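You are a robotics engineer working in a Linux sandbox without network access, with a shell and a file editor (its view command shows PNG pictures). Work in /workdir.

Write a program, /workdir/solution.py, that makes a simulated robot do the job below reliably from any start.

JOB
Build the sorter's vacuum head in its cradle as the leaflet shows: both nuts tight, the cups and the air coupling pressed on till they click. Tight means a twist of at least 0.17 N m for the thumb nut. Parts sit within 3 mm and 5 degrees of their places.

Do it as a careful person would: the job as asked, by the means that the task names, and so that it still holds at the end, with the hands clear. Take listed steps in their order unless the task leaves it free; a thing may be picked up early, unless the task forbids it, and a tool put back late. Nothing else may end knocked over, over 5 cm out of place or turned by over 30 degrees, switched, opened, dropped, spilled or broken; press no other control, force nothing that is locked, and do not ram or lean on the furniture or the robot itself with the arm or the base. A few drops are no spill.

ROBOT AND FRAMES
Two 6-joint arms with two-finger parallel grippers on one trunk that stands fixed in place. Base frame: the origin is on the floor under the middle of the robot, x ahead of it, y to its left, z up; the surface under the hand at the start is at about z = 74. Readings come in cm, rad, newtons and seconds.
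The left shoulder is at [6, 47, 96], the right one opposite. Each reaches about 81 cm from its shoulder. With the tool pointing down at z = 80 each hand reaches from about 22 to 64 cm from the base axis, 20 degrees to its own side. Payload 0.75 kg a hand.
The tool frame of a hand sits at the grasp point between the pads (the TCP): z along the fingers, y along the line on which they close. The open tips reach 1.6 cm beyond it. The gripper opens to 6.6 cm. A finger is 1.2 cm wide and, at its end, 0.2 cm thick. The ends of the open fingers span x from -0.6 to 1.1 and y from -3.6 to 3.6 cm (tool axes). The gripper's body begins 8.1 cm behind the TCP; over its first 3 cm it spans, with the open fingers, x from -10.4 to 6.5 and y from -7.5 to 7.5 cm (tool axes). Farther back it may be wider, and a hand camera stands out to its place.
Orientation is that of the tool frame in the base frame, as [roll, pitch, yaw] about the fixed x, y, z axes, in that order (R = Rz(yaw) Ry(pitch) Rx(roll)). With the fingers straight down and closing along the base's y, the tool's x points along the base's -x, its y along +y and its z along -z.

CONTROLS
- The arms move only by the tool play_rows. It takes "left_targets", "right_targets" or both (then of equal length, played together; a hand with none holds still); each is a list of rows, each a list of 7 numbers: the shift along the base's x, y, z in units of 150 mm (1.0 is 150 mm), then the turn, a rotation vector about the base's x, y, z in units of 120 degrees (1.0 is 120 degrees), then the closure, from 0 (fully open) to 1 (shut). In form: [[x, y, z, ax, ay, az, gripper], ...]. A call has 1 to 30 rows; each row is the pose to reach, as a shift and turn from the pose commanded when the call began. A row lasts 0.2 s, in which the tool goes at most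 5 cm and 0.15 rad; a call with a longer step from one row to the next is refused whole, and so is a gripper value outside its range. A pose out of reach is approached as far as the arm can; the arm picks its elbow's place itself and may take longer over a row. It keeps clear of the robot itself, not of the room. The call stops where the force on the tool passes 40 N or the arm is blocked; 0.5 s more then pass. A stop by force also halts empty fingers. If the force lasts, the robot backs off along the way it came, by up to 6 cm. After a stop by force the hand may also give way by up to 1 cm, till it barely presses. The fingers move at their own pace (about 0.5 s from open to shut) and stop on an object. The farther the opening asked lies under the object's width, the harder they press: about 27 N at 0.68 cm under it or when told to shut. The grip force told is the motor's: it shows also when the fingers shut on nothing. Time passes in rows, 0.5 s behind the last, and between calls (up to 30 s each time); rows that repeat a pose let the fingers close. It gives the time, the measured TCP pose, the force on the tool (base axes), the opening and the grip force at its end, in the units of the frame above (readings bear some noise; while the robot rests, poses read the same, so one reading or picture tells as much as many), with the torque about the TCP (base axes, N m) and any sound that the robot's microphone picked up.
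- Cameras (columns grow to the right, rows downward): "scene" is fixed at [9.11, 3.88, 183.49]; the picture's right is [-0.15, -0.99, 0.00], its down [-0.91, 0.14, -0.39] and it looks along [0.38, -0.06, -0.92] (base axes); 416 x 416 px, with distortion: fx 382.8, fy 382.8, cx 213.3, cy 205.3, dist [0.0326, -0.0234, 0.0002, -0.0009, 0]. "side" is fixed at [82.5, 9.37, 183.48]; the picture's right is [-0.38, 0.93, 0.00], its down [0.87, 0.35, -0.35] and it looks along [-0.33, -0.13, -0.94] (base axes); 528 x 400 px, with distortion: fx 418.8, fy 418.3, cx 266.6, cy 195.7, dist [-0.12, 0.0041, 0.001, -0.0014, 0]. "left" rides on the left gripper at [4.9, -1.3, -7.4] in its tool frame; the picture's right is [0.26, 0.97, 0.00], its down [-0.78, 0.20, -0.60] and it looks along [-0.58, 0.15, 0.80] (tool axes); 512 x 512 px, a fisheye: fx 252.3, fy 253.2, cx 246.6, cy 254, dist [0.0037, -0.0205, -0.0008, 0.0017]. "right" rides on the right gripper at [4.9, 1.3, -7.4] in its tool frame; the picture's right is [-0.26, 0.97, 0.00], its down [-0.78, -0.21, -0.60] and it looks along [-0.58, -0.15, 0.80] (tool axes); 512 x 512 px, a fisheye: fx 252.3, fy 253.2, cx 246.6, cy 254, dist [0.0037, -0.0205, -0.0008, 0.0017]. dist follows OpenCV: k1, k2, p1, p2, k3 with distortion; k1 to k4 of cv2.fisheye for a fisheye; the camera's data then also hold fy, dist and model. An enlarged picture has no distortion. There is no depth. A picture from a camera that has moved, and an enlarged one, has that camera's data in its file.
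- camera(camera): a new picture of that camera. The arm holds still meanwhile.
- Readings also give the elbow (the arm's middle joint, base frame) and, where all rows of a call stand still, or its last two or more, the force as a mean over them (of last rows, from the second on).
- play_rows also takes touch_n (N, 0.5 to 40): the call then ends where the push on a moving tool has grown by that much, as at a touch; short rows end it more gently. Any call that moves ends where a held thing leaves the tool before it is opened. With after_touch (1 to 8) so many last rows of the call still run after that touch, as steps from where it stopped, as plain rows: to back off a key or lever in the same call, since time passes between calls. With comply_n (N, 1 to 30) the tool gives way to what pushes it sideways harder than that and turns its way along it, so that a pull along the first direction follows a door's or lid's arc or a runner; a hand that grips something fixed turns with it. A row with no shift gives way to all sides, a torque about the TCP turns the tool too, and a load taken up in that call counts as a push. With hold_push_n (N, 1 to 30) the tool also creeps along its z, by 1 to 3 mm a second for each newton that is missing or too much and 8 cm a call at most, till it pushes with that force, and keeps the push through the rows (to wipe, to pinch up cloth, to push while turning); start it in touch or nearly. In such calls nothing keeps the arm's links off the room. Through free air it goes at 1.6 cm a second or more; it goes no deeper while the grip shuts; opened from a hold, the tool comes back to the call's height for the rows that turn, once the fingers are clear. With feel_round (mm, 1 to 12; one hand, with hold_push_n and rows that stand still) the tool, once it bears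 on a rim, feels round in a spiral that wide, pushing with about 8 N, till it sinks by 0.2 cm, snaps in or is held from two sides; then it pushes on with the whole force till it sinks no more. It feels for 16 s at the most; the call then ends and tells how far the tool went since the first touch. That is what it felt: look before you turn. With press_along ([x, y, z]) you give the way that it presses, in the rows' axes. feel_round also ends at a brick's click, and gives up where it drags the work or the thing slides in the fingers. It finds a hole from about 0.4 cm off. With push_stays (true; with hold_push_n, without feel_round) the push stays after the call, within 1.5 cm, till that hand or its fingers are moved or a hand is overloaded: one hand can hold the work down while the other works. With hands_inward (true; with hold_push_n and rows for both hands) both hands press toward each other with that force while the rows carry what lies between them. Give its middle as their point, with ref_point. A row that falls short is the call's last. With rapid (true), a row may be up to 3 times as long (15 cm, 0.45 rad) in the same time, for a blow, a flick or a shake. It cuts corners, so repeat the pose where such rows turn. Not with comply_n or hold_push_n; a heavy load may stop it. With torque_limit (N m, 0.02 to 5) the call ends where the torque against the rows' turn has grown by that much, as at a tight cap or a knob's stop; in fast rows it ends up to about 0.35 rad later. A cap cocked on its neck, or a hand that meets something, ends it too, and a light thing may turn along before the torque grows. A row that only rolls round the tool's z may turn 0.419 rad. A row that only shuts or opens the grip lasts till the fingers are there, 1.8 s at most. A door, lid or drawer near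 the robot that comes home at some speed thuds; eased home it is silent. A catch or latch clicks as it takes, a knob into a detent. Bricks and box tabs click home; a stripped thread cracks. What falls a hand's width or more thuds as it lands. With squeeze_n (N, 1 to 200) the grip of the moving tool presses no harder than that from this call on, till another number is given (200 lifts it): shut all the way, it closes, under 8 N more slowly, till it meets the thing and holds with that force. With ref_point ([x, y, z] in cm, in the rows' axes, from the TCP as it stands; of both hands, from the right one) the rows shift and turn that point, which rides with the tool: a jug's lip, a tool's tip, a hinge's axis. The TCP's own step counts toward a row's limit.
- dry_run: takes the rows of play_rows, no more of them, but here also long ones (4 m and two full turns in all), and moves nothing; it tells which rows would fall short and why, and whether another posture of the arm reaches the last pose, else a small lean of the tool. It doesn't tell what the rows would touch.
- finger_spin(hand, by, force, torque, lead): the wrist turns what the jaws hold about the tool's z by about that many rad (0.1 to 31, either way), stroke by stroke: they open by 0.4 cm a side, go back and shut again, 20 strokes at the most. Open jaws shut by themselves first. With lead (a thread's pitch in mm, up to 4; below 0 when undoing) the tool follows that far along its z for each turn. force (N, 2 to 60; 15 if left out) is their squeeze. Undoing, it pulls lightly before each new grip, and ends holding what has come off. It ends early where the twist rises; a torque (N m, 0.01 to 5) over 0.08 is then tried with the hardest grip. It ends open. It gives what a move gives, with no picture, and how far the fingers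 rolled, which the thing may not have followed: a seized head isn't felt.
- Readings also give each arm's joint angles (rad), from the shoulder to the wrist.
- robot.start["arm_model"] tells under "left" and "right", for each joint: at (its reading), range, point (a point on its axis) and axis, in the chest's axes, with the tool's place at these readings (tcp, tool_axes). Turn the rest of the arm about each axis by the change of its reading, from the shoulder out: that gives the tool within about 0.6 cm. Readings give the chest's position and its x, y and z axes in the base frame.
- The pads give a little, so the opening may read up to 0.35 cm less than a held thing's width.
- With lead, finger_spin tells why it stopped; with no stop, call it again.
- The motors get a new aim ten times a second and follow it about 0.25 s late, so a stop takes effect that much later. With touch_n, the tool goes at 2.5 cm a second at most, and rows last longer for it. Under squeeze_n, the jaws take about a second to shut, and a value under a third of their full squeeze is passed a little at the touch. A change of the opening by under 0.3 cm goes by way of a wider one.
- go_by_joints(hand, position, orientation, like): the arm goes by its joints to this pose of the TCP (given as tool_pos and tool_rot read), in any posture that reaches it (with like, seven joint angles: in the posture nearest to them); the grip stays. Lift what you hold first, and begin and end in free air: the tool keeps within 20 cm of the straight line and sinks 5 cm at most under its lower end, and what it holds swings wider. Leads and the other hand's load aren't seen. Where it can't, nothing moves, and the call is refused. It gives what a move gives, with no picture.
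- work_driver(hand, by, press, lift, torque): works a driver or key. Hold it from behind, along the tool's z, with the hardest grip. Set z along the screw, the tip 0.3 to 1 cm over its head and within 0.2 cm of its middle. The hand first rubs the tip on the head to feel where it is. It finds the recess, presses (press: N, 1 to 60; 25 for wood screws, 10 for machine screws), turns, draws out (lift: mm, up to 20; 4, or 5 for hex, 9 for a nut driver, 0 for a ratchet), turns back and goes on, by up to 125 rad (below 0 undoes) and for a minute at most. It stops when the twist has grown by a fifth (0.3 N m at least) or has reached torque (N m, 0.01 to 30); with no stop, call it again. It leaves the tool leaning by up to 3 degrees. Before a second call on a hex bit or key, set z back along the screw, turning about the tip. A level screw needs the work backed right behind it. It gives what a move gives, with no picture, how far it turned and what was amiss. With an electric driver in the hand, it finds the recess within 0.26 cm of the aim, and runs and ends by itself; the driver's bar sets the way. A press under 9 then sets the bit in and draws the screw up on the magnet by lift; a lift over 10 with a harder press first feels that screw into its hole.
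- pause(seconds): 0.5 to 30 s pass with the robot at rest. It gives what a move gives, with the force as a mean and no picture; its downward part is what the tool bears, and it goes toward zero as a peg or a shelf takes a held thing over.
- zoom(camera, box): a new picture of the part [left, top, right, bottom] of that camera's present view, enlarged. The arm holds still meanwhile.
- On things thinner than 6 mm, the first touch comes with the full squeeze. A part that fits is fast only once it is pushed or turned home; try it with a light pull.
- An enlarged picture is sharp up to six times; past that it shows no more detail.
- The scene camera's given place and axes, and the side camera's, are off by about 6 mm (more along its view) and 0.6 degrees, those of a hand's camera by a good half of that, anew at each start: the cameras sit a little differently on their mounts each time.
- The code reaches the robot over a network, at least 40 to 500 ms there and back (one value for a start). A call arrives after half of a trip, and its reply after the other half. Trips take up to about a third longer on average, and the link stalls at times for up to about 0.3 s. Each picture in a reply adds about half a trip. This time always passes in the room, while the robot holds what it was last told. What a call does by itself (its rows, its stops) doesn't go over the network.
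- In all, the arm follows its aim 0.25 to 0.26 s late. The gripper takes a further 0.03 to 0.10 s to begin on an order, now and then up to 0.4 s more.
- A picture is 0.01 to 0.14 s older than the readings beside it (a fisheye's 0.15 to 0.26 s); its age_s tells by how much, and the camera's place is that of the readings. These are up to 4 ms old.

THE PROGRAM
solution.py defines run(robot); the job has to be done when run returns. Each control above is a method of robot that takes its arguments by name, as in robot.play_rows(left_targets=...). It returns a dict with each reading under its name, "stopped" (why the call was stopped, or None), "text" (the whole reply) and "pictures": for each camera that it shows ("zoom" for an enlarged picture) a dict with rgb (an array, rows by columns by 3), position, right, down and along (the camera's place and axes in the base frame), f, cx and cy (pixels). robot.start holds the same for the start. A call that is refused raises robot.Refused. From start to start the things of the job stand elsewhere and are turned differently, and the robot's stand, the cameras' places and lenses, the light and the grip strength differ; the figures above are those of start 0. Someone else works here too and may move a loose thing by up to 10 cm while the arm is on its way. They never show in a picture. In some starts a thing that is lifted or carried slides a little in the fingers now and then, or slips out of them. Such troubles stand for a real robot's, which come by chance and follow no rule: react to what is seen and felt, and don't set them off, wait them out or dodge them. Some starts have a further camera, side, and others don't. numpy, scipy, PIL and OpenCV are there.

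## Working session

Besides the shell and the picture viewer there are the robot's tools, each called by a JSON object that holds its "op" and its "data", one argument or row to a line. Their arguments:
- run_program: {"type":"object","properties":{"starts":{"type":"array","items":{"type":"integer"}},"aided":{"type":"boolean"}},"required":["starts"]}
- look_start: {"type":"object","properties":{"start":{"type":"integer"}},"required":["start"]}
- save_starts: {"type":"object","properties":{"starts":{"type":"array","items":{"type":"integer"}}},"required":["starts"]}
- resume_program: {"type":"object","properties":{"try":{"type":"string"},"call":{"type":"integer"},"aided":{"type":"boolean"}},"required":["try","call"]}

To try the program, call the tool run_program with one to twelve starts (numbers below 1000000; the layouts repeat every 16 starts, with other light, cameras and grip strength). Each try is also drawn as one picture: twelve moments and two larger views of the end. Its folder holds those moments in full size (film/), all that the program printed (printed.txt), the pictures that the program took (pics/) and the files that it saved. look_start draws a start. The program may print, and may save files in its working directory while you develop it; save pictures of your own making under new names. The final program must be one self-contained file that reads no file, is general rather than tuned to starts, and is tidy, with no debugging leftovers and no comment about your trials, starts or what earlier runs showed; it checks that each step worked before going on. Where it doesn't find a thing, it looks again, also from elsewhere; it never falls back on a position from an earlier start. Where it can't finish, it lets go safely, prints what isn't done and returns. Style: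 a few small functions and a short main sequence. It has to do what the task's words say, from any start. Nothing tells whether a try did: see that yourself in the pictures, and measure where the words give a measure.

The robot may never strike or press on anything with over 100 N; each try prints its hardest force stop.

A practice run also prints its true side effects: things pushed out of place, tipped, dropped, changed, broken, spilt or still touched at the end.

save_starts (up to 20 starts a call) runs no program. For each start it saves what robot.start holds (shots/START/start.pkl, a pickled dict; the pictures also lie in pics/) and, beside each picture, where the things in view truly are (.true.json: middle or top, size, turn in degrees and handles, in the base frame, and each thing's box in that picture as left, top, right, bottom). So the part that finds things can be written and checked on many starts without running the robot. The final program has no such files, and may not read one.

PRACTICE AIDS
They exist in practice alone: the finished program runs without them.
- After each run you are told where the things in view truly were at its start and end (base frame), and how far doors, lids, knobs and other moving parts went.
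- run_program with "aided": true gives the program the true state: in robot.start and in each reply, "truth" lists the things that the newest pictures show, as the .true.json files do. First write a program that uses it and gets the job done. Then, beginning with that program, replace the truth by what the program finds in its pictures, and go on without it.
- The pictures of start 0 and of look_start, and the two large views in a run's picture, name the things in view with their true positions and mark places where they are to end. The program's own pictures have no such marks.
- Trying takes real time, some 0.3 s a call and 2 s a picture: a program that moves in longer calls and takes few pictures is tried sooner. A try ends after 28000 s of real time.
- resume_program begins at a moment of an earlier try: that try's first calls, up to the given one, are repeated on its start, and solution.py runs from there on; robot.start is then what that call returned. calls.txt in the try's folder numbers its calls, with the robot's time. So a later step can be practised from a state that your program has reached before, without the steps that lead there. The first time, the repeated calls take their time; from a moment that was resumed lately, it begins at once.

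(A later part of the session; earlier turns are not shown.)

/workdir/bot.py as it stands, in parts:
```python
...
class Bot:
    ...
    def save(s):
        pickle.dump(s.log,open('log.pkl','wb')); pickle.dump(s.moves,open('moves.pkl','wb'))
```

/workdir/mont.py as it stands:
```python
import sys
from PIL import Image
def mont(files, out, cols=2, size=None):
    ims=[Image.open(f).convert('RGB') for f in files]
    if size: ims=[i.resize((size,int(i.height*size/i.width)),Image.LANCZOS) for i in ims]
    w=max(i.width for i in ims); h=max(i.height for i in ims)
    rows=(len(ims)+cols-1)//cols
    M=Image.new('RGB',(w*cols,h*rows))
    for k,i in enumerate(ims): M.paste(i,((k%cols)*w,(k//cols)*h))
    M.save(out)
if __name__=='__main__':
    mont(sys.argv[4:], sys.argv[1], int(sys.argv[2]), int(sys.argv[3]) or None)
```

{"op": "run_program", "data": {
  "starts": [52,53,54,55,56,57,58,59,60,61,62,63]
}}

```text
start 52: the program ran to its end; ended at 947 s after 458 calls; force stops 0; side effects: none; picture: runs/047_start52/film.png
truly, at the start (base frame, cm): manifold block middle [44.0, 20.1, 76.4], turned -160.0 degrees; brass stem middle [63.0, -23.0, 77.3], turned -90.0 degrees; brass stem middle [63.0, -27.5, 77.3], turned -90.0 degrees; brass stem middle [63.0, -32.0, 77.3], turned -90.0 degrees; brass stem middle [63.0, -36.5, 77.3], turned -90.0 degrees; keeper plate middle [63.0, 33.0, 75.8], turned -90.0 degrees; suction cup middle [46.5, -1.4, 75.3], turned -42.0 degrees; suction cup middle [51.8, -7.1, 75.3], turned 40.0 degrees; suction cup middle [44.5, -40.3, 75.3], turned 83.0 degrees; suction cup middle [42.0, -12.6, 75.3], turned -170.0 degrees; thumb nut middle [51.8, -35.8, 75.1], turned 129.0 degrees; thumb nut middle [37.7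, -28.7, 75.1], turned -159.0 degrees; air coupling middle [56.0, -30.8, 76.1], turned 78.0 degrees
truly, at the end (base frame, cm): manifold block middle [59.1, 0.0, 77.6], turned -90.0 degrees; brass stem middle [57.1, 7.0, 78.9], turned 0.0 degrees; brass stem middle [57.1, 2.4, 78.9], turned -34.0 degrees; brass stem middle [57.1, -6.9, 78.9], turned -57.0 degrees; brass stem middle [57.1, -2.3, 78.9], turned -80.0 degrees; keeper plate middle [57.3, 0.4, 81.4], turned -89.0 degrees; suction cup middle [46.5, -1.4, 75.3], turned -42.0 degrees; suction cup middle [51.8, -7.1, 75.3], turned 40.0 degrees; suction cup middle [44.5, -40.3, 75.3], turned 83.0 degrees; suction cup middle [42.0, -12.6, 75.3], turned -170.0 degrees; thumb nut middle [51.8, -35.8, 75.1], turned 129.0 degrees; thumb nut middle [37.7, -28.7, 75.1], turned -159.0 degrees; air coupling middle [61.5, 0.0, 78.8], turned -162.0 degrees
[221 t=471] the keeper is not to be seen at its place; trying again
[248 t=512] no way to take the keeper to its place; trying again
[290 t=605] no way to take the keeper to its place; trying again
[332 t=690] no way to take the keeper to its place; trying again
[374 t=776] no way to take the keeper to its place; trying again
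[416 t=863] no way to take the keeper to its place; trying again
[458 t=947] The vacuum head is not finished: no way to take the keeper to its place. Not fitted: 1 x keeper, 4 x cup, 2 x nut.

start 53: the program ran to its end; ended at 1070 s after 591 calls; force stops 0; side effects: none; picture: runs/047_start53/film.png
truly, at the start (base frame, cm): manifold block middle [41.5, 30.0, 76.4], turned 61.0 degrees; brass stem middle [63.0, -23.0, 77.3], turned -90.0 degrees; brass stem middle [63.0, -27.5, 77.3], turned -90.0 degrees; brass stem middle [63.0, -32.0, 77.3], turned -90.0 degrees; brass stem middle [63.0, -36.5, 77.3], turned -90.0 degrees; keeper plate middle [63.0, 33.0, 75.8], turned -90.0 degrees; suction cup middle [48.1, -19.4, 75.3], turned -18.0 degrees; suction cup middle [41.7, -45.2, 75.3], turned -107.0 degrees; suction cup middle [40.8, -10.7, 75.3], turned 96.0 degrees; suction cup middle [49.7, -33.8, 75.3], turned -75.0 degrees; thumb nut middle [46.1, -40.0, 75.1], turned -41.0 degrees; thumb nut middle [46.1, -13.1, 75.1], turned 159.0 degrees; air coupling middle [55.4, -43.4, 76.1], turned 148.0 degrees
truly, at the end (base frame, cm): manifold block middle [59.0, 0.0, 77.6], turned -90.0 degrees; brass stem middle [57.0, 2.3, 78.9], turned -43.0 degrees; brass stem middle [57.0, -6.9, 78.9], turned -62.0 degrees; brass stem middle [57.0, -2.3, 78.9], turned -58.0 degrees; brass stem middle [57.0, 6.9, 78.9], turned -124.0 degrees; keeper plate middle [57.0, 0.0, 78.0], turned -90.0 degrees; suction cup middle [57.0, -2.3, 81.9], turned 99.0 degrees; suction cup middle [57.0, 2.3, 81.9], turned 130.0 degrees; suction cup middle [57.0, 6.9, 81.9], turned 116.0 degrees; suction cup middle [57.0, -6.9, 81.9], turned 144.0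 degrees; thumb nut middle [56.9, -11.8, 79.4], turned -22.0 degrees; thumb nut middle [57.1, 11.8, 79.4], turned 74.0 degrees; air coupling middle [61.4, 0.0, 78.8], turned 69.0 degrees
[588 t=1057] The vacuum head is built.

start 54: the program ran to its end; ended at 1239 s after 622 calls; force stops 0; side effects: none; picture: runs/047_start54/film.png
truly, at the start (base frame, cm): manifold block middle [42.4, 18.1, 76.4], turned 73.0 degrees; brass stem middle [63.0, -23.0, 77.3], turned -90.0 degrees; brass stem middle [63.0, -27.5, 77.3], turned -90.0 degrees; brass stem middle [63.0, -32.0, 77.3], turned -90.0 degrees; brass stem middle [63.0, -36.5, 77.3], turned -90.0 degrees; keeper plate middle [63.0, 33.0, 75.8], turned -90.0 degrees; suction cup middle [50.1, -23.0, 75.3], turned -25.0 degrees; suction cup middle [50.4, -10.0, 75.3], turned -132.0 degrees; suction cup middle [72.6, -27.3, 75.3], turned -110.0 degrees; suction cup middle [33.2, -24.7, 75.3], turned -83.0 degrees; thumb nut middle [69.8, -18.6, 75.1], turned -6.0 degrees; thumb nut middle [54.6, -42.3, 75.1], turned 77.0 degrees; air coupling middle [64.5, -47.0, 74.9], turned -176.0 degrees
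truly, at the end (base frame, cm): manifold block middle [59.1, 0.1, 77.6], turned -90.0 degrees; brass stem middle [57.1, -6.8, 78.9], turned -79.0 degrees; brass stem middle [57.1, -2.3, 78.9], turned -75.0 degrees; brass stem middle [57.1, 2.4, 78.9], turned -124.0 degrees; brass stem middle [57.1, 7.0, 78.9], turned -124.0 degrees; keeper plate middle [57.0, 0.0, 78.0], turned -90.0 degrees; suction cup middle [57.1, 7.0, 81.9], turned -103.0 degrees; suction cup middle [57.1, -2.3, 81.9], turned -103.0 degrees; suction cup middle [57.1, 2.4, 81.9], turned -83.0 degrees; suction cup middle [57.1, -6.8, 81.9], turned 157.0 degrees; thumb nut middle [57.1, -11.7, 79.4], turned -32.0 degrees; thumb nut middle [57.1, 11.9, 79.4], turned 103.0 degrees; air coupling middle [61.5, 0.1, 78.8], turned 27.0 degrees
[618 t=1222] The vacuum head is built.

start 55: the program ran to its end; ended at 1266 s after 604 calls; force stops 0; side effects: none; picture: runs/047_start55/film.png
truly, at the start (base frame, cm): manifold block middle [43.3, 42.9, 76.4], turned -40.0 degrees; brass stem middle [63.0, -23.0, 77.3], turned -90.0 degrees; brass stem middle [63.0, -27.5, 77.3], turned -90.0 degrees; brass stem middle [63.0, -32.0, 77.3], turned -90.0 degrees; brass stem middle [63.0, -36.5, 77.3], turned -90.0 degrees; keeper plate middle [63.0, 33.0, 75.8], turned -90.0 degrees; suction cup middle [54.6, -35.4, 75.3], turned 134.0 degrees; suction cup middle [68.2, -16.5, 75.3], turned -124.0 degrees; suction cup middle [39.1, -40.0, 75.3], turned 170.0 degrees; suction cup middle [52.0, -1.0, 75.3], turned 102.0 degrees; thumb nut middle [50.6, -6.4, 75.1], turned 89.0 degrees; thumb nut middle [49.9, -27.8, 75.1], turned 2.0 degrees; air coupling middle [48.1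, -23.1, 76.1], turned 44.0 degrees
truly, at the end (base frame, cm): manifold block middle [59.1, 0.1, 77.6], turned -90.0 degrees; brass stem middle [57.1, 7.0, 78.9], turned -1.0 degrees; brass stem middle [57.1, 2.4, 78.9], turned 3.0 degrees; brass stem middle [57.1, -2.2, 78.9], turned -54.0 degrees; brass stem middle [57.1, -6.9, 78.9], turned -58.0 degrees; keeper plate middle [57.0, 0.0, 78.0], turned -90.0 degrees; suction cup middle [57.1, 7.0, 81.9], turned -89.0 degrees; suction cup middle [57.1, 2.4, 81.9], turned -120.0 degrees; suction cup middle [57.1, -2.2, 81.9], turned 38.0 degrees; suction cup middle [57.1, -6.9, 81.9], turned 135.0 degrees; thumb nut middle [57.1, 11.9, 79.4], turned 78.0 degrees; thumb nut middle [57.1, -11.7, 79.4], turned -24.0 degrees; air coupling middle [61.5, 0.1, 78.8], turned 165.0 degrees
[363 t=754] the nut is not where it was; trying again
[601 t=1250] The vacuum head is built.

start 56: the program ran to its end; ended at 1145 s after 607 calls; force stops 0; side effects: none; picture: runs/047_start56/film.png
truly, at the start (base frame, cm): manifold block middle [41.1, 41.1, 76.4], turned -115.0 degrees; brass stem middle [63.0, -23.0, 77.3], turned -90.0 degrees; brass stem middle [63.0, -27.5, 77.3], turned -90.0 degrees; brass stem middle [63.0, -32.0, 77.3], turned -90.0 degrees; brass stem middle [63.0, -36.5, 77.3], turned -90.0 degrees; keeper plate middle [63.0, 33.0, 75.8], turned -90.0 degrees; suction cup middle [70.3, -14.9, 75.3], turned 39.0 degrees; suction cup middle [48.8, -9.3, 75.3], turned 112.0 degrees; suction cup middle [40.3, -10.3, 75.3], turned -46.0 degrees; suction cup middle [43.7, -46.8, 75.3], turned -179.0 degrees; thumb nut middle [46.1, -39.0, 75.1], turned -25.0 degrees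; thumb nut middle [67.8, -36.8, 75.1], turned 169.0 degrees; air coupling middle [45.7, -32.9, 76.1], turned -176.0 degrees
truly, at the end (base frame, cm): manifold block middle [59.0, -0.1, 77.6], turned -90.0 degrees; brass stem middle [57.1, 6.8, 78.9], turned 3.0 degrees; brass stem middle [57.0, -7.0, 78.9], turned -67.0 degrees; brass stem middle [57.0, -2.3, 78.9], turned -68.0 degrees; brass stem middle [57.1, 2.3, 78.9], turned -142.0 degrees; keeper plate middle [57.0, -0.1, 78.0], turned -90.0 degrees; suction cup middle [57.0, -7.0, 81.9], turned 69.0 degrees; suction cup middle [57.1, 6.8, 81.9], turned 93.0 degrees; suction cup middle [57.1, 2.3, 81.9], turned 74.0 degrees; suction cup middle [57.0, -2.3, 81.9], turned 72.0 degrees; thumb nut middle [57.1, 11.7, 79.4], turned 8.0 degrees; thumb nut middle [57.0, -11.9, 79.4], turned 171.0 degrees; air coupling middle [61.4, -0.1, 78.8], turned 74.0 degrees
[475 t=888] the cup is not where it was; trying again
[603 t=1130] The vacuum head is built.

start 57: the program ran to its end; ended at 1185 s after 618 calls; force stops 0; side effects: none; picture: runs/047_start57/film.png
truly, at the start (base frame, cm): manifold block middle [44.5, 35.7, 76.4], turned 111.0 degrees; brass stem middle [63.0, -23.0, 77.3], turned -90.0 degrees; brass stem middle [63.0, -27.5, 77.3], turned -90.0 degrees; brass stem middle [63.0, -32.0, 77.3], turned -90.0 degrees; brass stem middle [63.0, -36.5, 77.3], turned -90.0 degrees; keeper plate middle [63.0, 33.0, 75.8], turned -90.0 degrees; suction cup middle [35.5, -6.2, 75.3], turned 61.0 degrees; suction cup middle [46.8, -3.7, 75.3], turned 88.0 degrees; suction cup middle [53.2, -35.3, 75.3], turned -106.0 degrees; suction cup middle [41.6, -41.1, 75.3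], turned 59.0 degrees; thumb nut middle [53.4, -29.1, 75.1], turned -128.0 degrees; thumb nut middle [68.7, -30.8, 75.1], turned -141.0 degrees; air coupling middle [75.2, -27.3, 76.1], turned 165.0 degrees
truly, at the end (base frame, cm): manifold block middle [59.1, 0.1, 77.6], turned -90.0 degrees; brass stem middle [57.1, -2.2, 78.9], turned -79.0 degrees; brass stem middle [57.1, -6.8, 78.9], turned -64.0 degrees; brass stem middle [57.1, 2.4, 78.9], turned -123.0 degrees; brass stem middle [57.1, 6.9, 78.9], turned -123.0 degrees; keeper plate middle [57.0, 0.0, 78.0], turned -90.0 degrees; suction cup middle [57.1, 6.9, 81.9], turned 92.0 degrees; suction cup middle [57.1, -2.2, 81.9], turned 58.0 degrees; suction cup middle [57.1, 2.4, 81.9], turned 174.0 degrees; suction cup middle [57.1, -6.8, 81.9], turned -31.0 degrees; thumb nut middle [57.1, 11.9, 79.4], turned -130.0 degrees; thumb nut middle [57.1, -11.7, 79.4], turned -153.0 degrees; air coupling middle [61.5, 0.1, 78.8], turned 175.0 degrees
[615 t=1170] The vacuum head is built.

start 58: the program ran to its end; ended at 1123 s after 616 calls; force stops 0; side effects: none; picture: runs/047_start58/film.png
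truly, at the start (base frame, cm): manifold block middle [43.7, 28.2, 76.4], turned -86.0 degrees; brass stem middle [63.0, -23.0, 77.3], turned -90.0 degrees; brass stem middle [63.0, -27.5, 77.3], turned -90.0 degrees; brass stem middle [63.0, -32.0, 77.3], turned -90.0 degrees; brass stem middle [63.0, -36.5, 77.3], turned -90.0 degrees; keeper plate middle [63.0, 33.0, 75.8], turned -90.0 degrees; suction cup middle [36.2, -15.4, 75.3], turned 95.0 degrees; suction cup middle [50.7, 2.2, 75.3], turned 87.0 degrees; suction cup middle [40.6, -4.5, 75.3], turned 146.0 degrees; suction cup middle [53.3, -24.9, 75.3], turned -172.0 degrees; thumb nut middle [46.8, -2.7, 75.1], turned -95.0 degrees; thumb nut middle [75.8, -27.8, 75.1], turned -164.0 degrees; air coupling middle [42.5, -39.0, 76.1], turned 16.0 degrees; leaflet middle [77.6, 6.1, 87.3], turned -92.0 degrees
truly, at the end (base frame, cm): manifold block middle [59.0, 0.0, 77.6], turned -90.0 degrees; brass stem middle [57.0, 6.8, 78.9], turned -12.0 degrees; brass stem middle [56.9, 2.3, 78.9], turned 11.0 degrees; brass stem middle [56.9, -2.3, 78.9], turned -53.0 degrees; brass stem middle [56.9, -6.9, 78.9], turned -57.0 degrees; keeper plate middle [56.9, -0.1, 78.0], turned -90.0 degrees; suction cup middle [56.9, -2.3, 81.9], turned -146.0 degrees; suction cup middle [56.9, -6.9, 81.9], turned 115.0 degrees; suction cup middle [57.0, 6.8, 81.9], turned 155.0 degrees; suction cup middle [56.9, 2.3, 81.9], turned -53.0 degrees; thumb nut middle [57.0, 11.8, 79.4], turned -154.0 degrees; thumb nut middle [56.9, -11.8, 79.4], turned -1.0 degrees; air coupling middle [61.4, 0.0, 78.8], turned 160.0 degrees
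[613 t=1109] The vacuum head is built.

start 59: the program ran to its end; ended at 1188 s after 601 calls; force stops 0; side effects: none; picture: runs/047_start59/film.png
truly, at the start (base frame, cm): manifold block middle [41.1, 28.7, 76.4], turned 134.0 degrees; brass stem middle [63.0, -23.0, 77.3], turned -90.0 degrees; brass stem middle [63.0, -27.5, 77.3], turned -90.0 degrees; brass stem middle [63.0, -32.0, 77.3], turned -90.0 degrees; brass stem middle [63.0, -36.5, 77.3], turned -90.0 degrees; keeper plate middle [63.0, 33.0, 75.8], turned -90.0 degrees; suction cup middle [68.3, -32.7, 75.3], turned -43.0 degrees; suction cup middle [42.1, 3.9, 75.3], turned 33.0 degrees; suction cup middle [40.0, -16.9, 75.3], turned -156.0 degrees; suction cup middle [56.8, -19.2, 75.3], turned -36.0 degrees; thumb nut middle [32.8, -22.2, 75.1], turned 40.0 degrees; thumb nut middle [74.9, -36.2, 75.1], turned 114.0 degrees; air coupling middle [46.9, -8.3, 76.1], turned -12.0 degrees
truly, at the end (base frame, cm): manifold block middle [59.1, 0.1, 77.6], turned -90.0 degrees; brass stem middle [57.1, 6.9, 78.9], turned -3.0 degrees; brass stem middle [57.1, 2.4, 78.9], turned 4.0 degrees; brass stem middle [57.1, -2.2, 78.9], turned -49.0 degrees; brass stem middle [57.1, -6.9, 78.9], turned -57.0 degrees; keeper plate middle [57.1, 0.0, 78.0], turned -90.0 degrees; suction cup middle [57.1, -2.2, 81.9], turned -12.0 degrees; suction cup middle [57.1, 6.9, 81.9], turned 41.0 degrees; suction cup middle [57.1, 2.4, 81.9], turned -29.0 degrees; suction cup middle [57.1, -6.9, 81.9], turned -56.0 degrees; thumb nut middle [57.1, 11.9, 79.4], turned 25.0 degrees; thumb nut middle [57.1, -11.7, 79.4], turned -51.0 degrees; air coupling middle [61.5, 0.1,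 78.8], turned 31.0 degrees
[598 t=1174] The vacuum head is built.

start 60: the program ran to its end; ended at 1063 s after 600 calls; force stops 0; side effects: none; picture: runs/047_start60/film.png
truly, at the start (base frame, cm): manifold block middle [38.8, 40.4, 76.4], turned 24.0 degrees; brass stem middle [63.0, -23.0, 77.3], turned -90.0 degrees; brass stem middle [63.0, -27.5, 77.3], turned -90.0 degrees; brass stem middle [63.0, -32.0, 77.3], turned -90.0 degrees; brass stem middle [63.0, -36.5, 77.3], turned -90.0 degrees; keeper plate middle [63.0, 33.0, 75.8], turned -90.0 degrees; suction cup middle [44.5, -36.9, 75.3], turned -28.0 degrees; suction cup middle [52.2, -32.8, 75.3], turned 84.0 degrees; suction cup middle [72.9, -40.6, 75.3], turned 78.0 degrees; suction cup middle [73.7, -47.1, 75.3], turned -66.0 degrees; thumb nut middle [45.1, -8.4, 75.1], turned 136.0 degrees; thumb nut middle [54.3, -25.9, 75.1], turned -144.0 degrees; air coupling middle [58.4, -19.1, 76.1], turned 110.0 degrees
truly, at the end (base frame, cm): manifold block middle [59.1, 0.0, 77.6], turned -90.0 degrees; brass stem middle [57.1, 6.9, 78.9], turned -11.0 degrees; brass stem middle [57.1, 2.3, 78.9], turned 4.0 degrees; brass stem middle [57.1, -2.3, 78.9], turned -34.0 degrees; brass stem middle [57.0, -6.9, 78.9], turned -57.0 degrees; keeper plate middle [57.0, 0.0, 78.0], turned -90.0 degrees; suction cup middle [57.0, -6.9, 81.9], turned -158.0 degrees; suction cup middle [57.1, 6.9, 81.9], turned -138.0 degrees; suction cup middle [57.1, -2.3, 81.9], turned 119.0 degrees; suction cup middle [57.1, 2.3, 81.9], turned -47.0 degrees; thumb nut middle [57.1, 11.8, 79.4], turned 127.0 degrees; thumb nut middle [57.0, -11.8, 79.4], turned 117.0 degrees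; air coupling middle [61.5, 0.0, 78.8], turned 160.0 degrees
[596 t=1048] The vacuum head is built.

start 61: the program ran to its end; ended at 1072 s after 615 calls; force stops 0; side effects: none; picture: runs/047_start61/film.png
truly, at the start (base frame, cm): manifold block middle [42.1, 20.3, 76.4], turned 4.0 degrees; brass stem middle [63.0, -23.0, 77.3], turned -90.0 degrees; brass stem middle [63.0, -27.5, 77.3], turned -90.0 degrees; brass stem middle [63.0, -32.0, 77.3], turned -90.0 degrees; brass stem middle [63.0, -36.5, 77.3], turned -90.0 degrees; keeper plate middle [63.0, 33.0, 75.8], turned -90.0 degrees; suction cup middle [40.0, -21.7, 75.3], turned -165.0 degrees; suction cup middle [58.6, -45.2, 75.3], turned 58.0 degrees; suction cup middle [38.4, -47.8, 75.3], turned -23.0 degrees; suction cup middle [49.0, -46.2, 75.3], turned -165.0 degrees; thumb nut middle [55.8, -35.1, 75.1], turned -23.0 degrees; thumb nut middle [50.7, -37.1, 75.1], turned -31.0 degrees; air coupling middle [47.7, -12.1, 76.1], turned -100.0 degrees
truly, at the end (base frame, cm): manifold block middle [59.0, 0.0, 77.6], turned -90.0 degrees; brass stem middle [57.0, 6.9, 78.9], turned -12.0 degrees; brass stem middle [57.0, 2.3, 78.9], turned 9.0 degrees; brass stem middle [57.0, -2.3, 78.9], turned -52.0 degrees; brass stem middle [57.0, -6.9, 78.9], turned -58.0 degrees; keeper plate middle [57.0, 0.0, 78.0], turned -90.0 degrees; suction cup middle [57.0, 6.9, 81.9], turned -15.0 degrees; suction cup middle [57.0, -2.3, 81.9], turned 130.0 degrees; suction cup middle [57.0, 2.3, 81.9], turned -142.0 degrees; suction cup middle [57.0, -6.9, 81.9], turned 76.0 degrees; thumb nut middle [57.0, -11.8, 79.4], turned 179.0 degrees; thumb nut middle [57.0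, 11.8, 79.4], turned -3.0 degrees; air coupling middle [61.4, 0.0, 78.8], turned -76.0 degrees
[611 t=1058] The vacuum head is built.

start 62: the program ran to its end; ended at 1183 s after 628 calls; force stops 0; side effects: none; picture: runs/047_start62/film.png
truly, at the start (base frame, cm): manifold block middle [39.6, 22.7, 76.4], turned -136.0 degrees; brass stem middle [63.0, -23.0, 77.3], turned -90.0 degrees; brass stem middle [63.0, -27.5, 77.3], turned -90.0 degrees; brass stem middle [63.0, -32.0, 77.3], turned -90.0 degrees; brass stem middle [63.0, -36.5, 77.3], turned -90.0 degrees; keeper plate middle [63.0, 33.0, 75.8], turned -90.0 degrees; suction cup middle [45.7, -48.5, 75.3], turned 15.0 degrees; suction cup middle [65.0, -13.6, 75.3], turned -78.0 degrees; suction cup middle [40.6, 6.9, 75.3], turned -76.0 degrees; suction cup middle [36.9, -39.2, 75.3], turned 80.0 degrees; thumb nut middle [47.3, -11.5, 75.1], turned -161.0 degrees; thumb nut middle [45.3, -38.1, 75.1], turned -73.0 degrees; air coupling middle [38.5, -11.2, 76.1], turned 47.0 degrees
truly, at the end (base frame, cm): manifold block middle [59.1, 0.1, 77.6], turned -90.0 degrees; brass stem middle [57.1, 2.4, 78.9], turned -37.0 degrees; brass stem middle [57.1, -2.3, 78.9], turned -56.0 degrees; brass stem middle [57.1, -6.8, 78.9], turned -58.0 degrees; brass stem middle [57.1, 7.0, 78.9], turned -124.0 degrees; keeper plate middle [57.0, 0.0, 78.0], turned -90.0 degrees; suction cup middle [57.1, 2.4, 81.9], turned -106.0 degrees; suction cup middle [57.1, -6.8, 81.9], turned -47.0 degrees; suction cup middle [57.1, 7.0, 81.9], turned -30.0 degrees; suction cup middle [57.1, -2.3, 81.9], turned -51.0 degrees; thumb nut middle [57.0, 11.9, 79.4], turned 65.0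 degrees; thumb nut middle [57.1, -11.7, 79.4], turned 85.0 degrees; air coupling middle [61.5, 0.1, 78.8], turned 98.0 degrees
[500 t=940] the cup is not where it was; trying again
[625 t=1168] The vacuum head is built.

start 63: the program ran to its end; ended at 1311 s after 652 calls; force stops 1, the hardest at 40 N; side effects: none; picture: runs/047_start63/film.png
truly, at the start (base frame, cm): manifold block middle [37.8, 20.4, 76.4], turned 78.0 degrees; brass stem middle [63.0, -23.0, 77.3], turned -90.0 degrees; brass stem middle [63.0, -27.5, 77.3], turned -90.0 degrees; brass stem middle [63.0, -32.0, 77.3], turned -90.0 degrees; brass stem middle [63.0, -36.5, 77.3], turned -90.0 degrees; keeper plate middle [63.0, 33.0, 75.8], turned -90.0 degrees; suction cup middle [74.3, -36.7, 75.3], turned -5.0 degrees; suction cup middle [48.9, -8.3, 75.3], turned -128.0 degrees; suction cup middle [65.1, -10.8, 75.3], turned -42.0 degrees; suction cup middle [34.8, -18.6, 75.3], turned 26.0 degrees; thumb nut middle [44.8, -41.1, 75.1], turned -114.0 degrees; thumb nut middle [48.9, 8.6, 75.1], turned -87.0 degrees; air coupling middle [48.3, -30.7, 76.1], turned 37.0 degrees
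truly, at the end (base frame, cm): manifold block middle [58.9, -0.1, 77.6], turned -90.0 degrees; brass stem middle [56.9, 2.2, 78.9], turned -38.0 degrees; brass stem middle [56.9, -7.0, 78.9], turned -63.0 degrees; brass stem middle [56.9, -2.4, 78.9], turned -61.0 degrees; brass stem middle [57.0, 6.8, 78.9], turned -129.0 degrees; keeper plate middle [56.9, -0.1, 78.0], turned -90.0 degrees; suction cup middle [56.9, 2.2, 81.9], turned 24.0 degrees; suction cup middle [57.0, 6.8, 81.9], turned -118.0 degrees; suction cup middle [56.9, -7.0, 81.9], turned 0.0 degrees; suction cup middle [56.9, -2.4, 81.9], turned -134.0 degrees; thumb nut middle [56.9, -11.9, 79.4], turned -180.0 degrees; thumb nut middle [57.0, 11.7, 79.4], turned -118.0 degrees; air coupling middle [61.3, -0.1, 78.8], turned -73.0 degrees
[591 t=1194] the right arm did not get there: stopped in row 2 (right hand): the force on the tool passed its limit at 40 N (the readings are from after the stop); the commanded pose is now the measured one; trying again
[649 t=1296] The vacuum head is built.
```

```bash
cd /workdir && grep -n "route keeper" runs/047_start52/log.txt | head -1; awk '/route keeper/{p=1} p' runs/047_start52/log.txt | head -50 | cut -c1-260; ls runs/047_start52/*.jpg | tail -12
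```

```text
105: 187  398 route keeper [63.5  33.25 75.6 ] left tilt 33 [  5.  64.  46. -34.  76. -74.] -> [57.08  0.09 77.76] [ -28.   63.   44.  -34.   60. -104.] True 4.5
 187  398 route keeper [63.5  33.25 75.6 ] left tilt 33 [  5.  64.  46. -34.  76. -74.] -> [57.08  0.09 77.76] [ -28.   63.   44.  -34.   60. -104.] True 4.5
 192  415 inspect keeper [-0.52 0.05 -0.04 | -0.1 -0.0 -0.3] 0.98^ 0.56^ 0.55^ 0.55^ 0.55^
 196  422 down l [0.23 0.22 0.13 | 0.3 -0.3 0.4] F [-12  -1   3] w 4.38 
 197  424 shut l [0.36 0.19 0.12 | 0.2 -0.6 0.2] F [-12   0   2] w 2.94 
 203  438    base 0.85 [0.17 0.06 -0.04 | -0.0 -0.0 -0.0]
 203  438    base 0.90 [0.09 0.07 0.02 | -0.0 -0.0 -0.0]
 203  438 line_up 0.91 [0.18 -0.30 -0.09 | -0.0 0.4 -1.6]
 205  443 near l [-0.28 -0.15 -0.10 | -0.2 0.0 0.2] F [-10  -2   1] w 2.94 
 207  449 pressed l [0.14 -0.09 4.19 | -0.4 -1.1 0.6] F [3 1 2] w 2.94 
 211  452    base 0.82 [0.18 0.06 -0.06 | -0.0 -0.0 -0.0]
 211  452    base 0.91 [0.10 0.07 0.06 | -0.0 -0.0 0.0]
 211  452 line_up 0.89 [-0.06 -0.09 -0.00 | 0.6 0.2 0.0]
 213  457 near l [-0.04 0.23 -0.09 | 0.0 -0.0 0.6] F [-11  -2   1] w 2.94 
 215  465 pressed l [-0.11 0.12 2.08 | -2.1 -2.5 -0.2] F [-2 -1 -1] w 2.94 went: [-0.06, 0.19, -1.29] / stopped in row 3 (left): SANK
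 221  471    base 0.47 [0.18 0.16 0.12 | 0.0 -0.0 -0.0]
 221  471    base 0.80 [0.09 0.05 0.04 | -0.0 0.0 0.0]
 221  471 seated keeper 0.45 [0.04 0.33 -0.30 | -1.2 1.2 1.2]
 221  471 !! the keeper is not to be seen at its place; trying again
 228  498    base 0.60 [0.01 -0.00 0.01 | 0.0 0.0 -0.0]
 228  498    base 0.81 [0.08 0.07 0.04 | 0.0 0.0 0.0]
 228  498 seated keeper 0.29 [0.04 -0.08 -0.09 | -0.9 0.5 -0.0]
 248  512 found keeper [59.75  0.25 75.6 ] 0.91 up 1.0 yaw 96
 248  512 found cup [52.1 -6.9 74. ] 0.95 up 1.0 yaw 0
 248  512 found cup [46.8 -1.2 74. ] 0.93 up 1.0 yaw 0
 248  512 found cup [ 42.3 -12.4  74. ] 0.94 up 1.0 yaw 0
 248  512 found cup [ 44.9 -39.8  74. ] 0.92 up 1.0 yaw 0
 248  512 found nut [ 38.1 -28.1  74. ] 0.87 up 1.0 yaw 0
 248  512 found nut [ 52.1 -35.4  74. ] 0.82 up 1.0 yaw 0
 248  512 !! no way to take the keeper to its place; trying again
 252  538    base 0.61 [0.03 0.03 0.03 | 0.0 0.0 -0.0]
 252  538    base 0.80 [0.10 0.04 0.03 | 0.0 0.0 -0.0]
 252  538 seated keeper 0.30 [0.03 -0.10 -0.10 | -0.8 0.5 0.0]
 272  553 found keeper [59.75  0.25 75.6 ] 0.91 up 1.0 yaw 96
 272  553 found cup [52.  -6.9 74. ] 0.95 up 1.0 yaw 0
 272  553 found cup [46.8 -1.2 74. ] 0.93 up 1.0 yaw 0
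 272  553 found cup [ 42.4 -12.4  74. ] 0.94 up 1.0 yaw 0
 272  553 found cup [ 44.9 -39.8  74. ] 0.92 up 1.0 yaw 0
 272  553 found nut [ 38.1 -28.1  74. ] 0.87 up 1.0 yaw 0
 272  553 found nut [ 52.1 -35.5  74. ] 0.83 up 1.0 yaw 0
 290  605 found keeper [59.75  0.25 75.6 ] 0.91 up 1.0 yaw 96
 290  605 found cup [52.  -6.9 74. ] 0.95 up 1.0 yaw 0
 290  605 found cup [ 44.7 -40.1  74. ] 0.88 up 1.0 yaw 0
 290  605 found cup [46.8 -1.2 74. ] 0.93 up 1.0 yaw 0
 290  605 found cup [ 42.4 -12.4  74. ] 0.94 up 1.0 yaw 0
 290  605 found nut [ 38.1 -28.1  74. ] 0.87 up 1.0 yaw 0
 290  605 found nut [ 51.9 -35.8  74. ] 0.76 up 1.0 yaw 0
 290  605 !! no way to take the keeper to its place; trying again
 294  624    base 0.60 [0.02 0.05 0.03 | 0.0 0.0 -0.0]
 294  624    base 0.80 [0.07 0.05 0.06 | -0.0 0.0 0.0]
 294  624 seated keeper 0.34 [0.04 -0.12 -0.07 | 0.6 0.3 -0.0]
runs/047_start52/o0177_measure.jpg
runs/047_start52/o0187_measure.jpg
runs/047_start52/o0192_inspect.jpg
runs/047_start52/o0203_measure.jpg
runs/047_start52/o0211_measure.jpg
runs/047_start52/o0221_measure.jpg
runs/047_start52/o0228_measure.jpg
runs/047_start52/o0252_measure.jpg
runs/047_start52/o0294_measure.jpg
runs/047_start52/o0336_measure.jpg
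runs/047_start52/o0378_measure.jpg
runs/047_start52/o0420_measure.jpg
```

```bash
cd /workdir && grep -B22 -A30 '!! the right arm' runs/047_start63/log.txt | cut -c1-260
```

```text
 548 1090 down r [0.13 0.23 0.06 | 0.4 -0.4 -0.3] F [-5 -4  3] w 4.3 
 549 1092 shut r [0.17 0.20 0.00 | 0.5 -0.4 -0.1] F [-6 -6  4] w 2.62 
 555 1108    base 0.81 [-0.08 0.22 0.14 | 0.0 0.2 0.2]
 555 1108    base 0.76 [0.10 0.18 0.15 | 0.1 -0.0 0.0]
 555 1108 line_up 0.93 [0.11 0.17 -0.21 | 0.6 -1.0 0.0]
 557 1112 near r [-0.15 -0.11 -0.06 | 0.2 -0.0 -0.1] F [-9  0  2] w 2.62 
 558 1116 heard snap
 559 1116 pressed r [0.42 0.07 -0.22 | 0.9 -1.7 -0.2] F [11  0  1] w 2.6 went: [0.17, 0.36, -0.13] / heard: snap / stopped in row 3 (right): SANK
 565 1122    base 0.77 [0.06 0.18 0.15 | 0.0 -0.0 0.0]
 565 1122    base 0.82 [-0.08 0.22 0.16 | 0.0 0.1 0.2]
 565 1122 seated cup 0.90 [0.01 0.01 -0.01 | -0.4 0.0 0.0]
 565 1122 == done cup real 1751
 565 1122 route cup [ 65.4 -10.1  74. ] right tilt 35 [  34.   65.   45.  -14.   37. -157.] -> [57.14 -6.28 80.56] [ 30.  55.  52.  33.  54. 115.] True 3.8
 570 1144 inspect cup [-0.19 0.03 0.02 | -0.2 -0.1 -0.0] 1.06^ 1.00^
 574 1150 down r [0.12 0.19 0.52 | 0.2 -0.3 0.2] F [-4 -4  4] w 4.3 
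 575 1152 shut r [0.19 0.20 0.53 | 0.1 -0.4 0.1] F [-4 -4  3] w 2.7 
 582 1174    base 0.76 [-0.07 0.18 0.19 | -0.1 0.1 0.2]
 582 1174    base 0.78 [0.12 0.16 0.16 | 0.0 0.0 0.0]
 582 1174 line_up 0.84 [0.40 0.01 -0.37 | -1.0 -2.0 0.0]
 584 1178 near r [-0.00 -0.01 0.43 | -0.2 -0.6 -0.1] F [-10   1   1] w 2.7 
 586 1187 pressed r [0.65 0.26 -0.42 | 1.4 -3.2 -0.7] F [-2  1 -2] w 2.7 went: [0.2, 0.28, -1.35] / stopped in row 3 (right): SANK
 588 1191 harder r [1.22 0.35 -0.65 | 2.8 -4.8 -1.6] F [-1 -1  2] w 2.65 
 591 1194 !! the right arm did not get there: stopped in row 2 (right hand): the force on the tool passed its limit at 40 N (the readings are from after the stop); the commanded pose is now the measured one; trying again
 597 1212 put r [0.09 0.04 -0.14 | 0.2 -0.3 -0.1] F [-4 -2  3] w 2.65 
 606 1232    base 0.75 [0.04 0.00 0.15 | 0.0 0.1 0.0]
 606 1232    base 0.76 [-0.02 -0.07 0.13 | -0.0 -0.0 -0.1]
 606 1232 seated cup 0.12 [-0.08 0.10 1.70 | 2.0 -0.8 -0.0]
 626 1245 found cup [ 42.4 -27.7  74. ] 0.93 up 1.0 yaw 0
 626 1245 route cup [ 42.4 -27.7  74. ] right tilt 25 [26. 47. 79.  3. 79.  5.] -> [57.14 -6.28 80.56] [ 35.  54.  50.  13.  54. 150.] True 2.2
 628 1259 inspect cup [0.19 -0.49 0.00 | -0.0 -0.0 -0.0] 1.06^ 1.00^
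 632 1265 down r [0.01 -0.10 -0.12 | -0.1 -0.2 0.0] F [-1 -1  2] w 4.25 
 633 1266 shut r [-0.02 -0.07 -0.15 | -0.0 -0.1 -0.0] F [0 0 2] w 2.5 
 639 1281    base 0.81 [-0.15 0.07 0.09 | -0.1 0.2 0.2]
 639 1281    base 0.75 [0.01 -0.03 0.14 | 0.0 -0.0 0.0]
 639 1281 line_up 0.93 [-0.10 0.11 -0.06 | -0.9 -0.3 -0.0]
 641 1286 near r [-0.11 -0.06 0.03 | -0.0 -0.2 0.0] F [-11   0   2] w 2.5 
 642 1289 heard snap
 643 1290 pressed r [0.40 -0.07 -0.16 | 0.1 -1.6 -0.3] F [-3  1 -2] w 2.5 went: [0.26, 0.24, -0.12] / heard: snap / stopped in row 3 (right): SANK
 649 1296    base 0.76 [0.06 -0.01 0.12 | 0.1 0.1 0.0]
 649 1296    base 0.87 [-0.17 0.05 0.09 | -0.1 0.1 0.2]
 649 1296 seated cup 0.96 [0.02 0.01 -0.00 | -0.1 0.1 0.0]
 649 1296 == done cup real 2017
 649 1296 !! The vacuum head is built.
 649 1296 times {'go_by_joints': (40, 89), 'play_rows': (484, 1661), 'zoom': (100, 143), 'camera': (25, 41)} real 2017 cpu 70
```

```bash
cd /workdir && python mont.py /tmp/m.png 1 1024 runs/047_start52/o0211_measure.jpg runs/047_start52/o0221_measure.jpg >/dev/null 2>&1; python - <<'E'
from PIL import Image
a=[Image.open('/workdir/runs/047_start52/o0%d_measure.jpg'%n) for n in (211,221,228)]
im=Image.new('RGB',(1024,1536))
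for i,x in enumerate(a): im.paste(x,(0,512*i))
im.save('/tmp/m.png')
E
cat cl.py; python cl.py 047_start52 212 222 | cut -c1-300
```

```text
import pickle,sys,numpy as np
np.set_printoptions(precision=2,suppress=True,linewidth=200)
L=pickle.load(open('runs/%s/calls.pkl'%sys.argv[1],'rb')); a,b=int(sys.argv[2]),int(sys.argv[3])
for n,k,kw,out in L:
    if a<=n<=b and k in('play_rows','go_by_joints'):
        h=kw.get('hand') or ('left' if 'left_targets' in kw else 'right'); R=kw.get(h+'_targets',[])
        print(n,k[:2],h[0],len(R),np.array(R[-1])*[15,15,15,120,120,120,1] if R else '',{x:y for x,y in kw.items() if x in('squeeze_n','hold_push_n','feel_round','torque_limit')} or '',np.delete(np.degrees(out[h+'_joint angles']).round(1),2),out[h+'_tool_pos'],np.round(out[h+'_wrist_force']),out[h+'_width'],(out['stopped'] or '')[:70])
212 pl l 3 [ 0.03 -1.26 -3.39  0.01  1.95  0.01  1.  ]  [ 28.5  55.4  48.9  31.9  61.6 108.1] [56.64, 8.92, 83.87] [-11.   6.  -1.] 2.94 
213 pl l 3 [ 0.49 -0.47 -0.8  -0.44 -0.63  0.33  1.  ]  [ 28.6  57.2  47.4  32.2  60.7 108.2] [57.09, 8.62, 82.94] [-10.   6.   1.] 2.94 
214 pl l 3 [-0.21  0.26 -0.49  0.4   0.58 -0.08  1.  ] {'hold_push_n': 6, 'feel_round': 3} [ 27.7  58.8  50.8  37.9  56.3 101.5] [57.09, 8.65, 80.32] [-5.  3.  0.] 2.94 stopped in row 3 (left hand): it sank and bears again, or is held from
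215 go l 0   [ 27.7  58.8  50.6  37.6  56.6 101.6] [57.05, 8.65, 80.39] [-2.  1. -1.] 2.94 
216 go l 0   [ 27.8  58.7  51.   37.7  56.1 101.4] [57.04, 8.64, 80.33] [-3.  0. -0.] 2.94 
217 pl l 1 [-0.  -0.   0.   0.   0.   0.   0.4] {'squeeze_n': 200} [ 27.8  58.6  50.9  37.5  56.3 101.5] [57.0, 8.66, 80.35] [-5.  3. -1.] 3.94 
218 pl l 4 [ 0.09 -0.02  6.36 -0.5  -1.1  -0.01  0.4 ]  [ 27.8  54.6  49.2  35.3  61.5 105.4] [56.91, 8.72, 85.19] [ 1. -1. -5.] 3.94 
219 pl l 1 [ 0. -0.  0.  0. -0.  0.  0.]  [ 27.7  54.1  49.6  35.5  60.8 105.1] [57.11, 8.72, 85.6] [14. -7. -2.] 6.59 
222 pl l 25 [-29.87  42.26  19.35  39.05 -25.77 -61.57   0.  ]  [-11.3 -30.7 115.9   3.   87.8  12.2] [27.9, 50.35, 107.57] [5. 1. 2.] 6.59 
```

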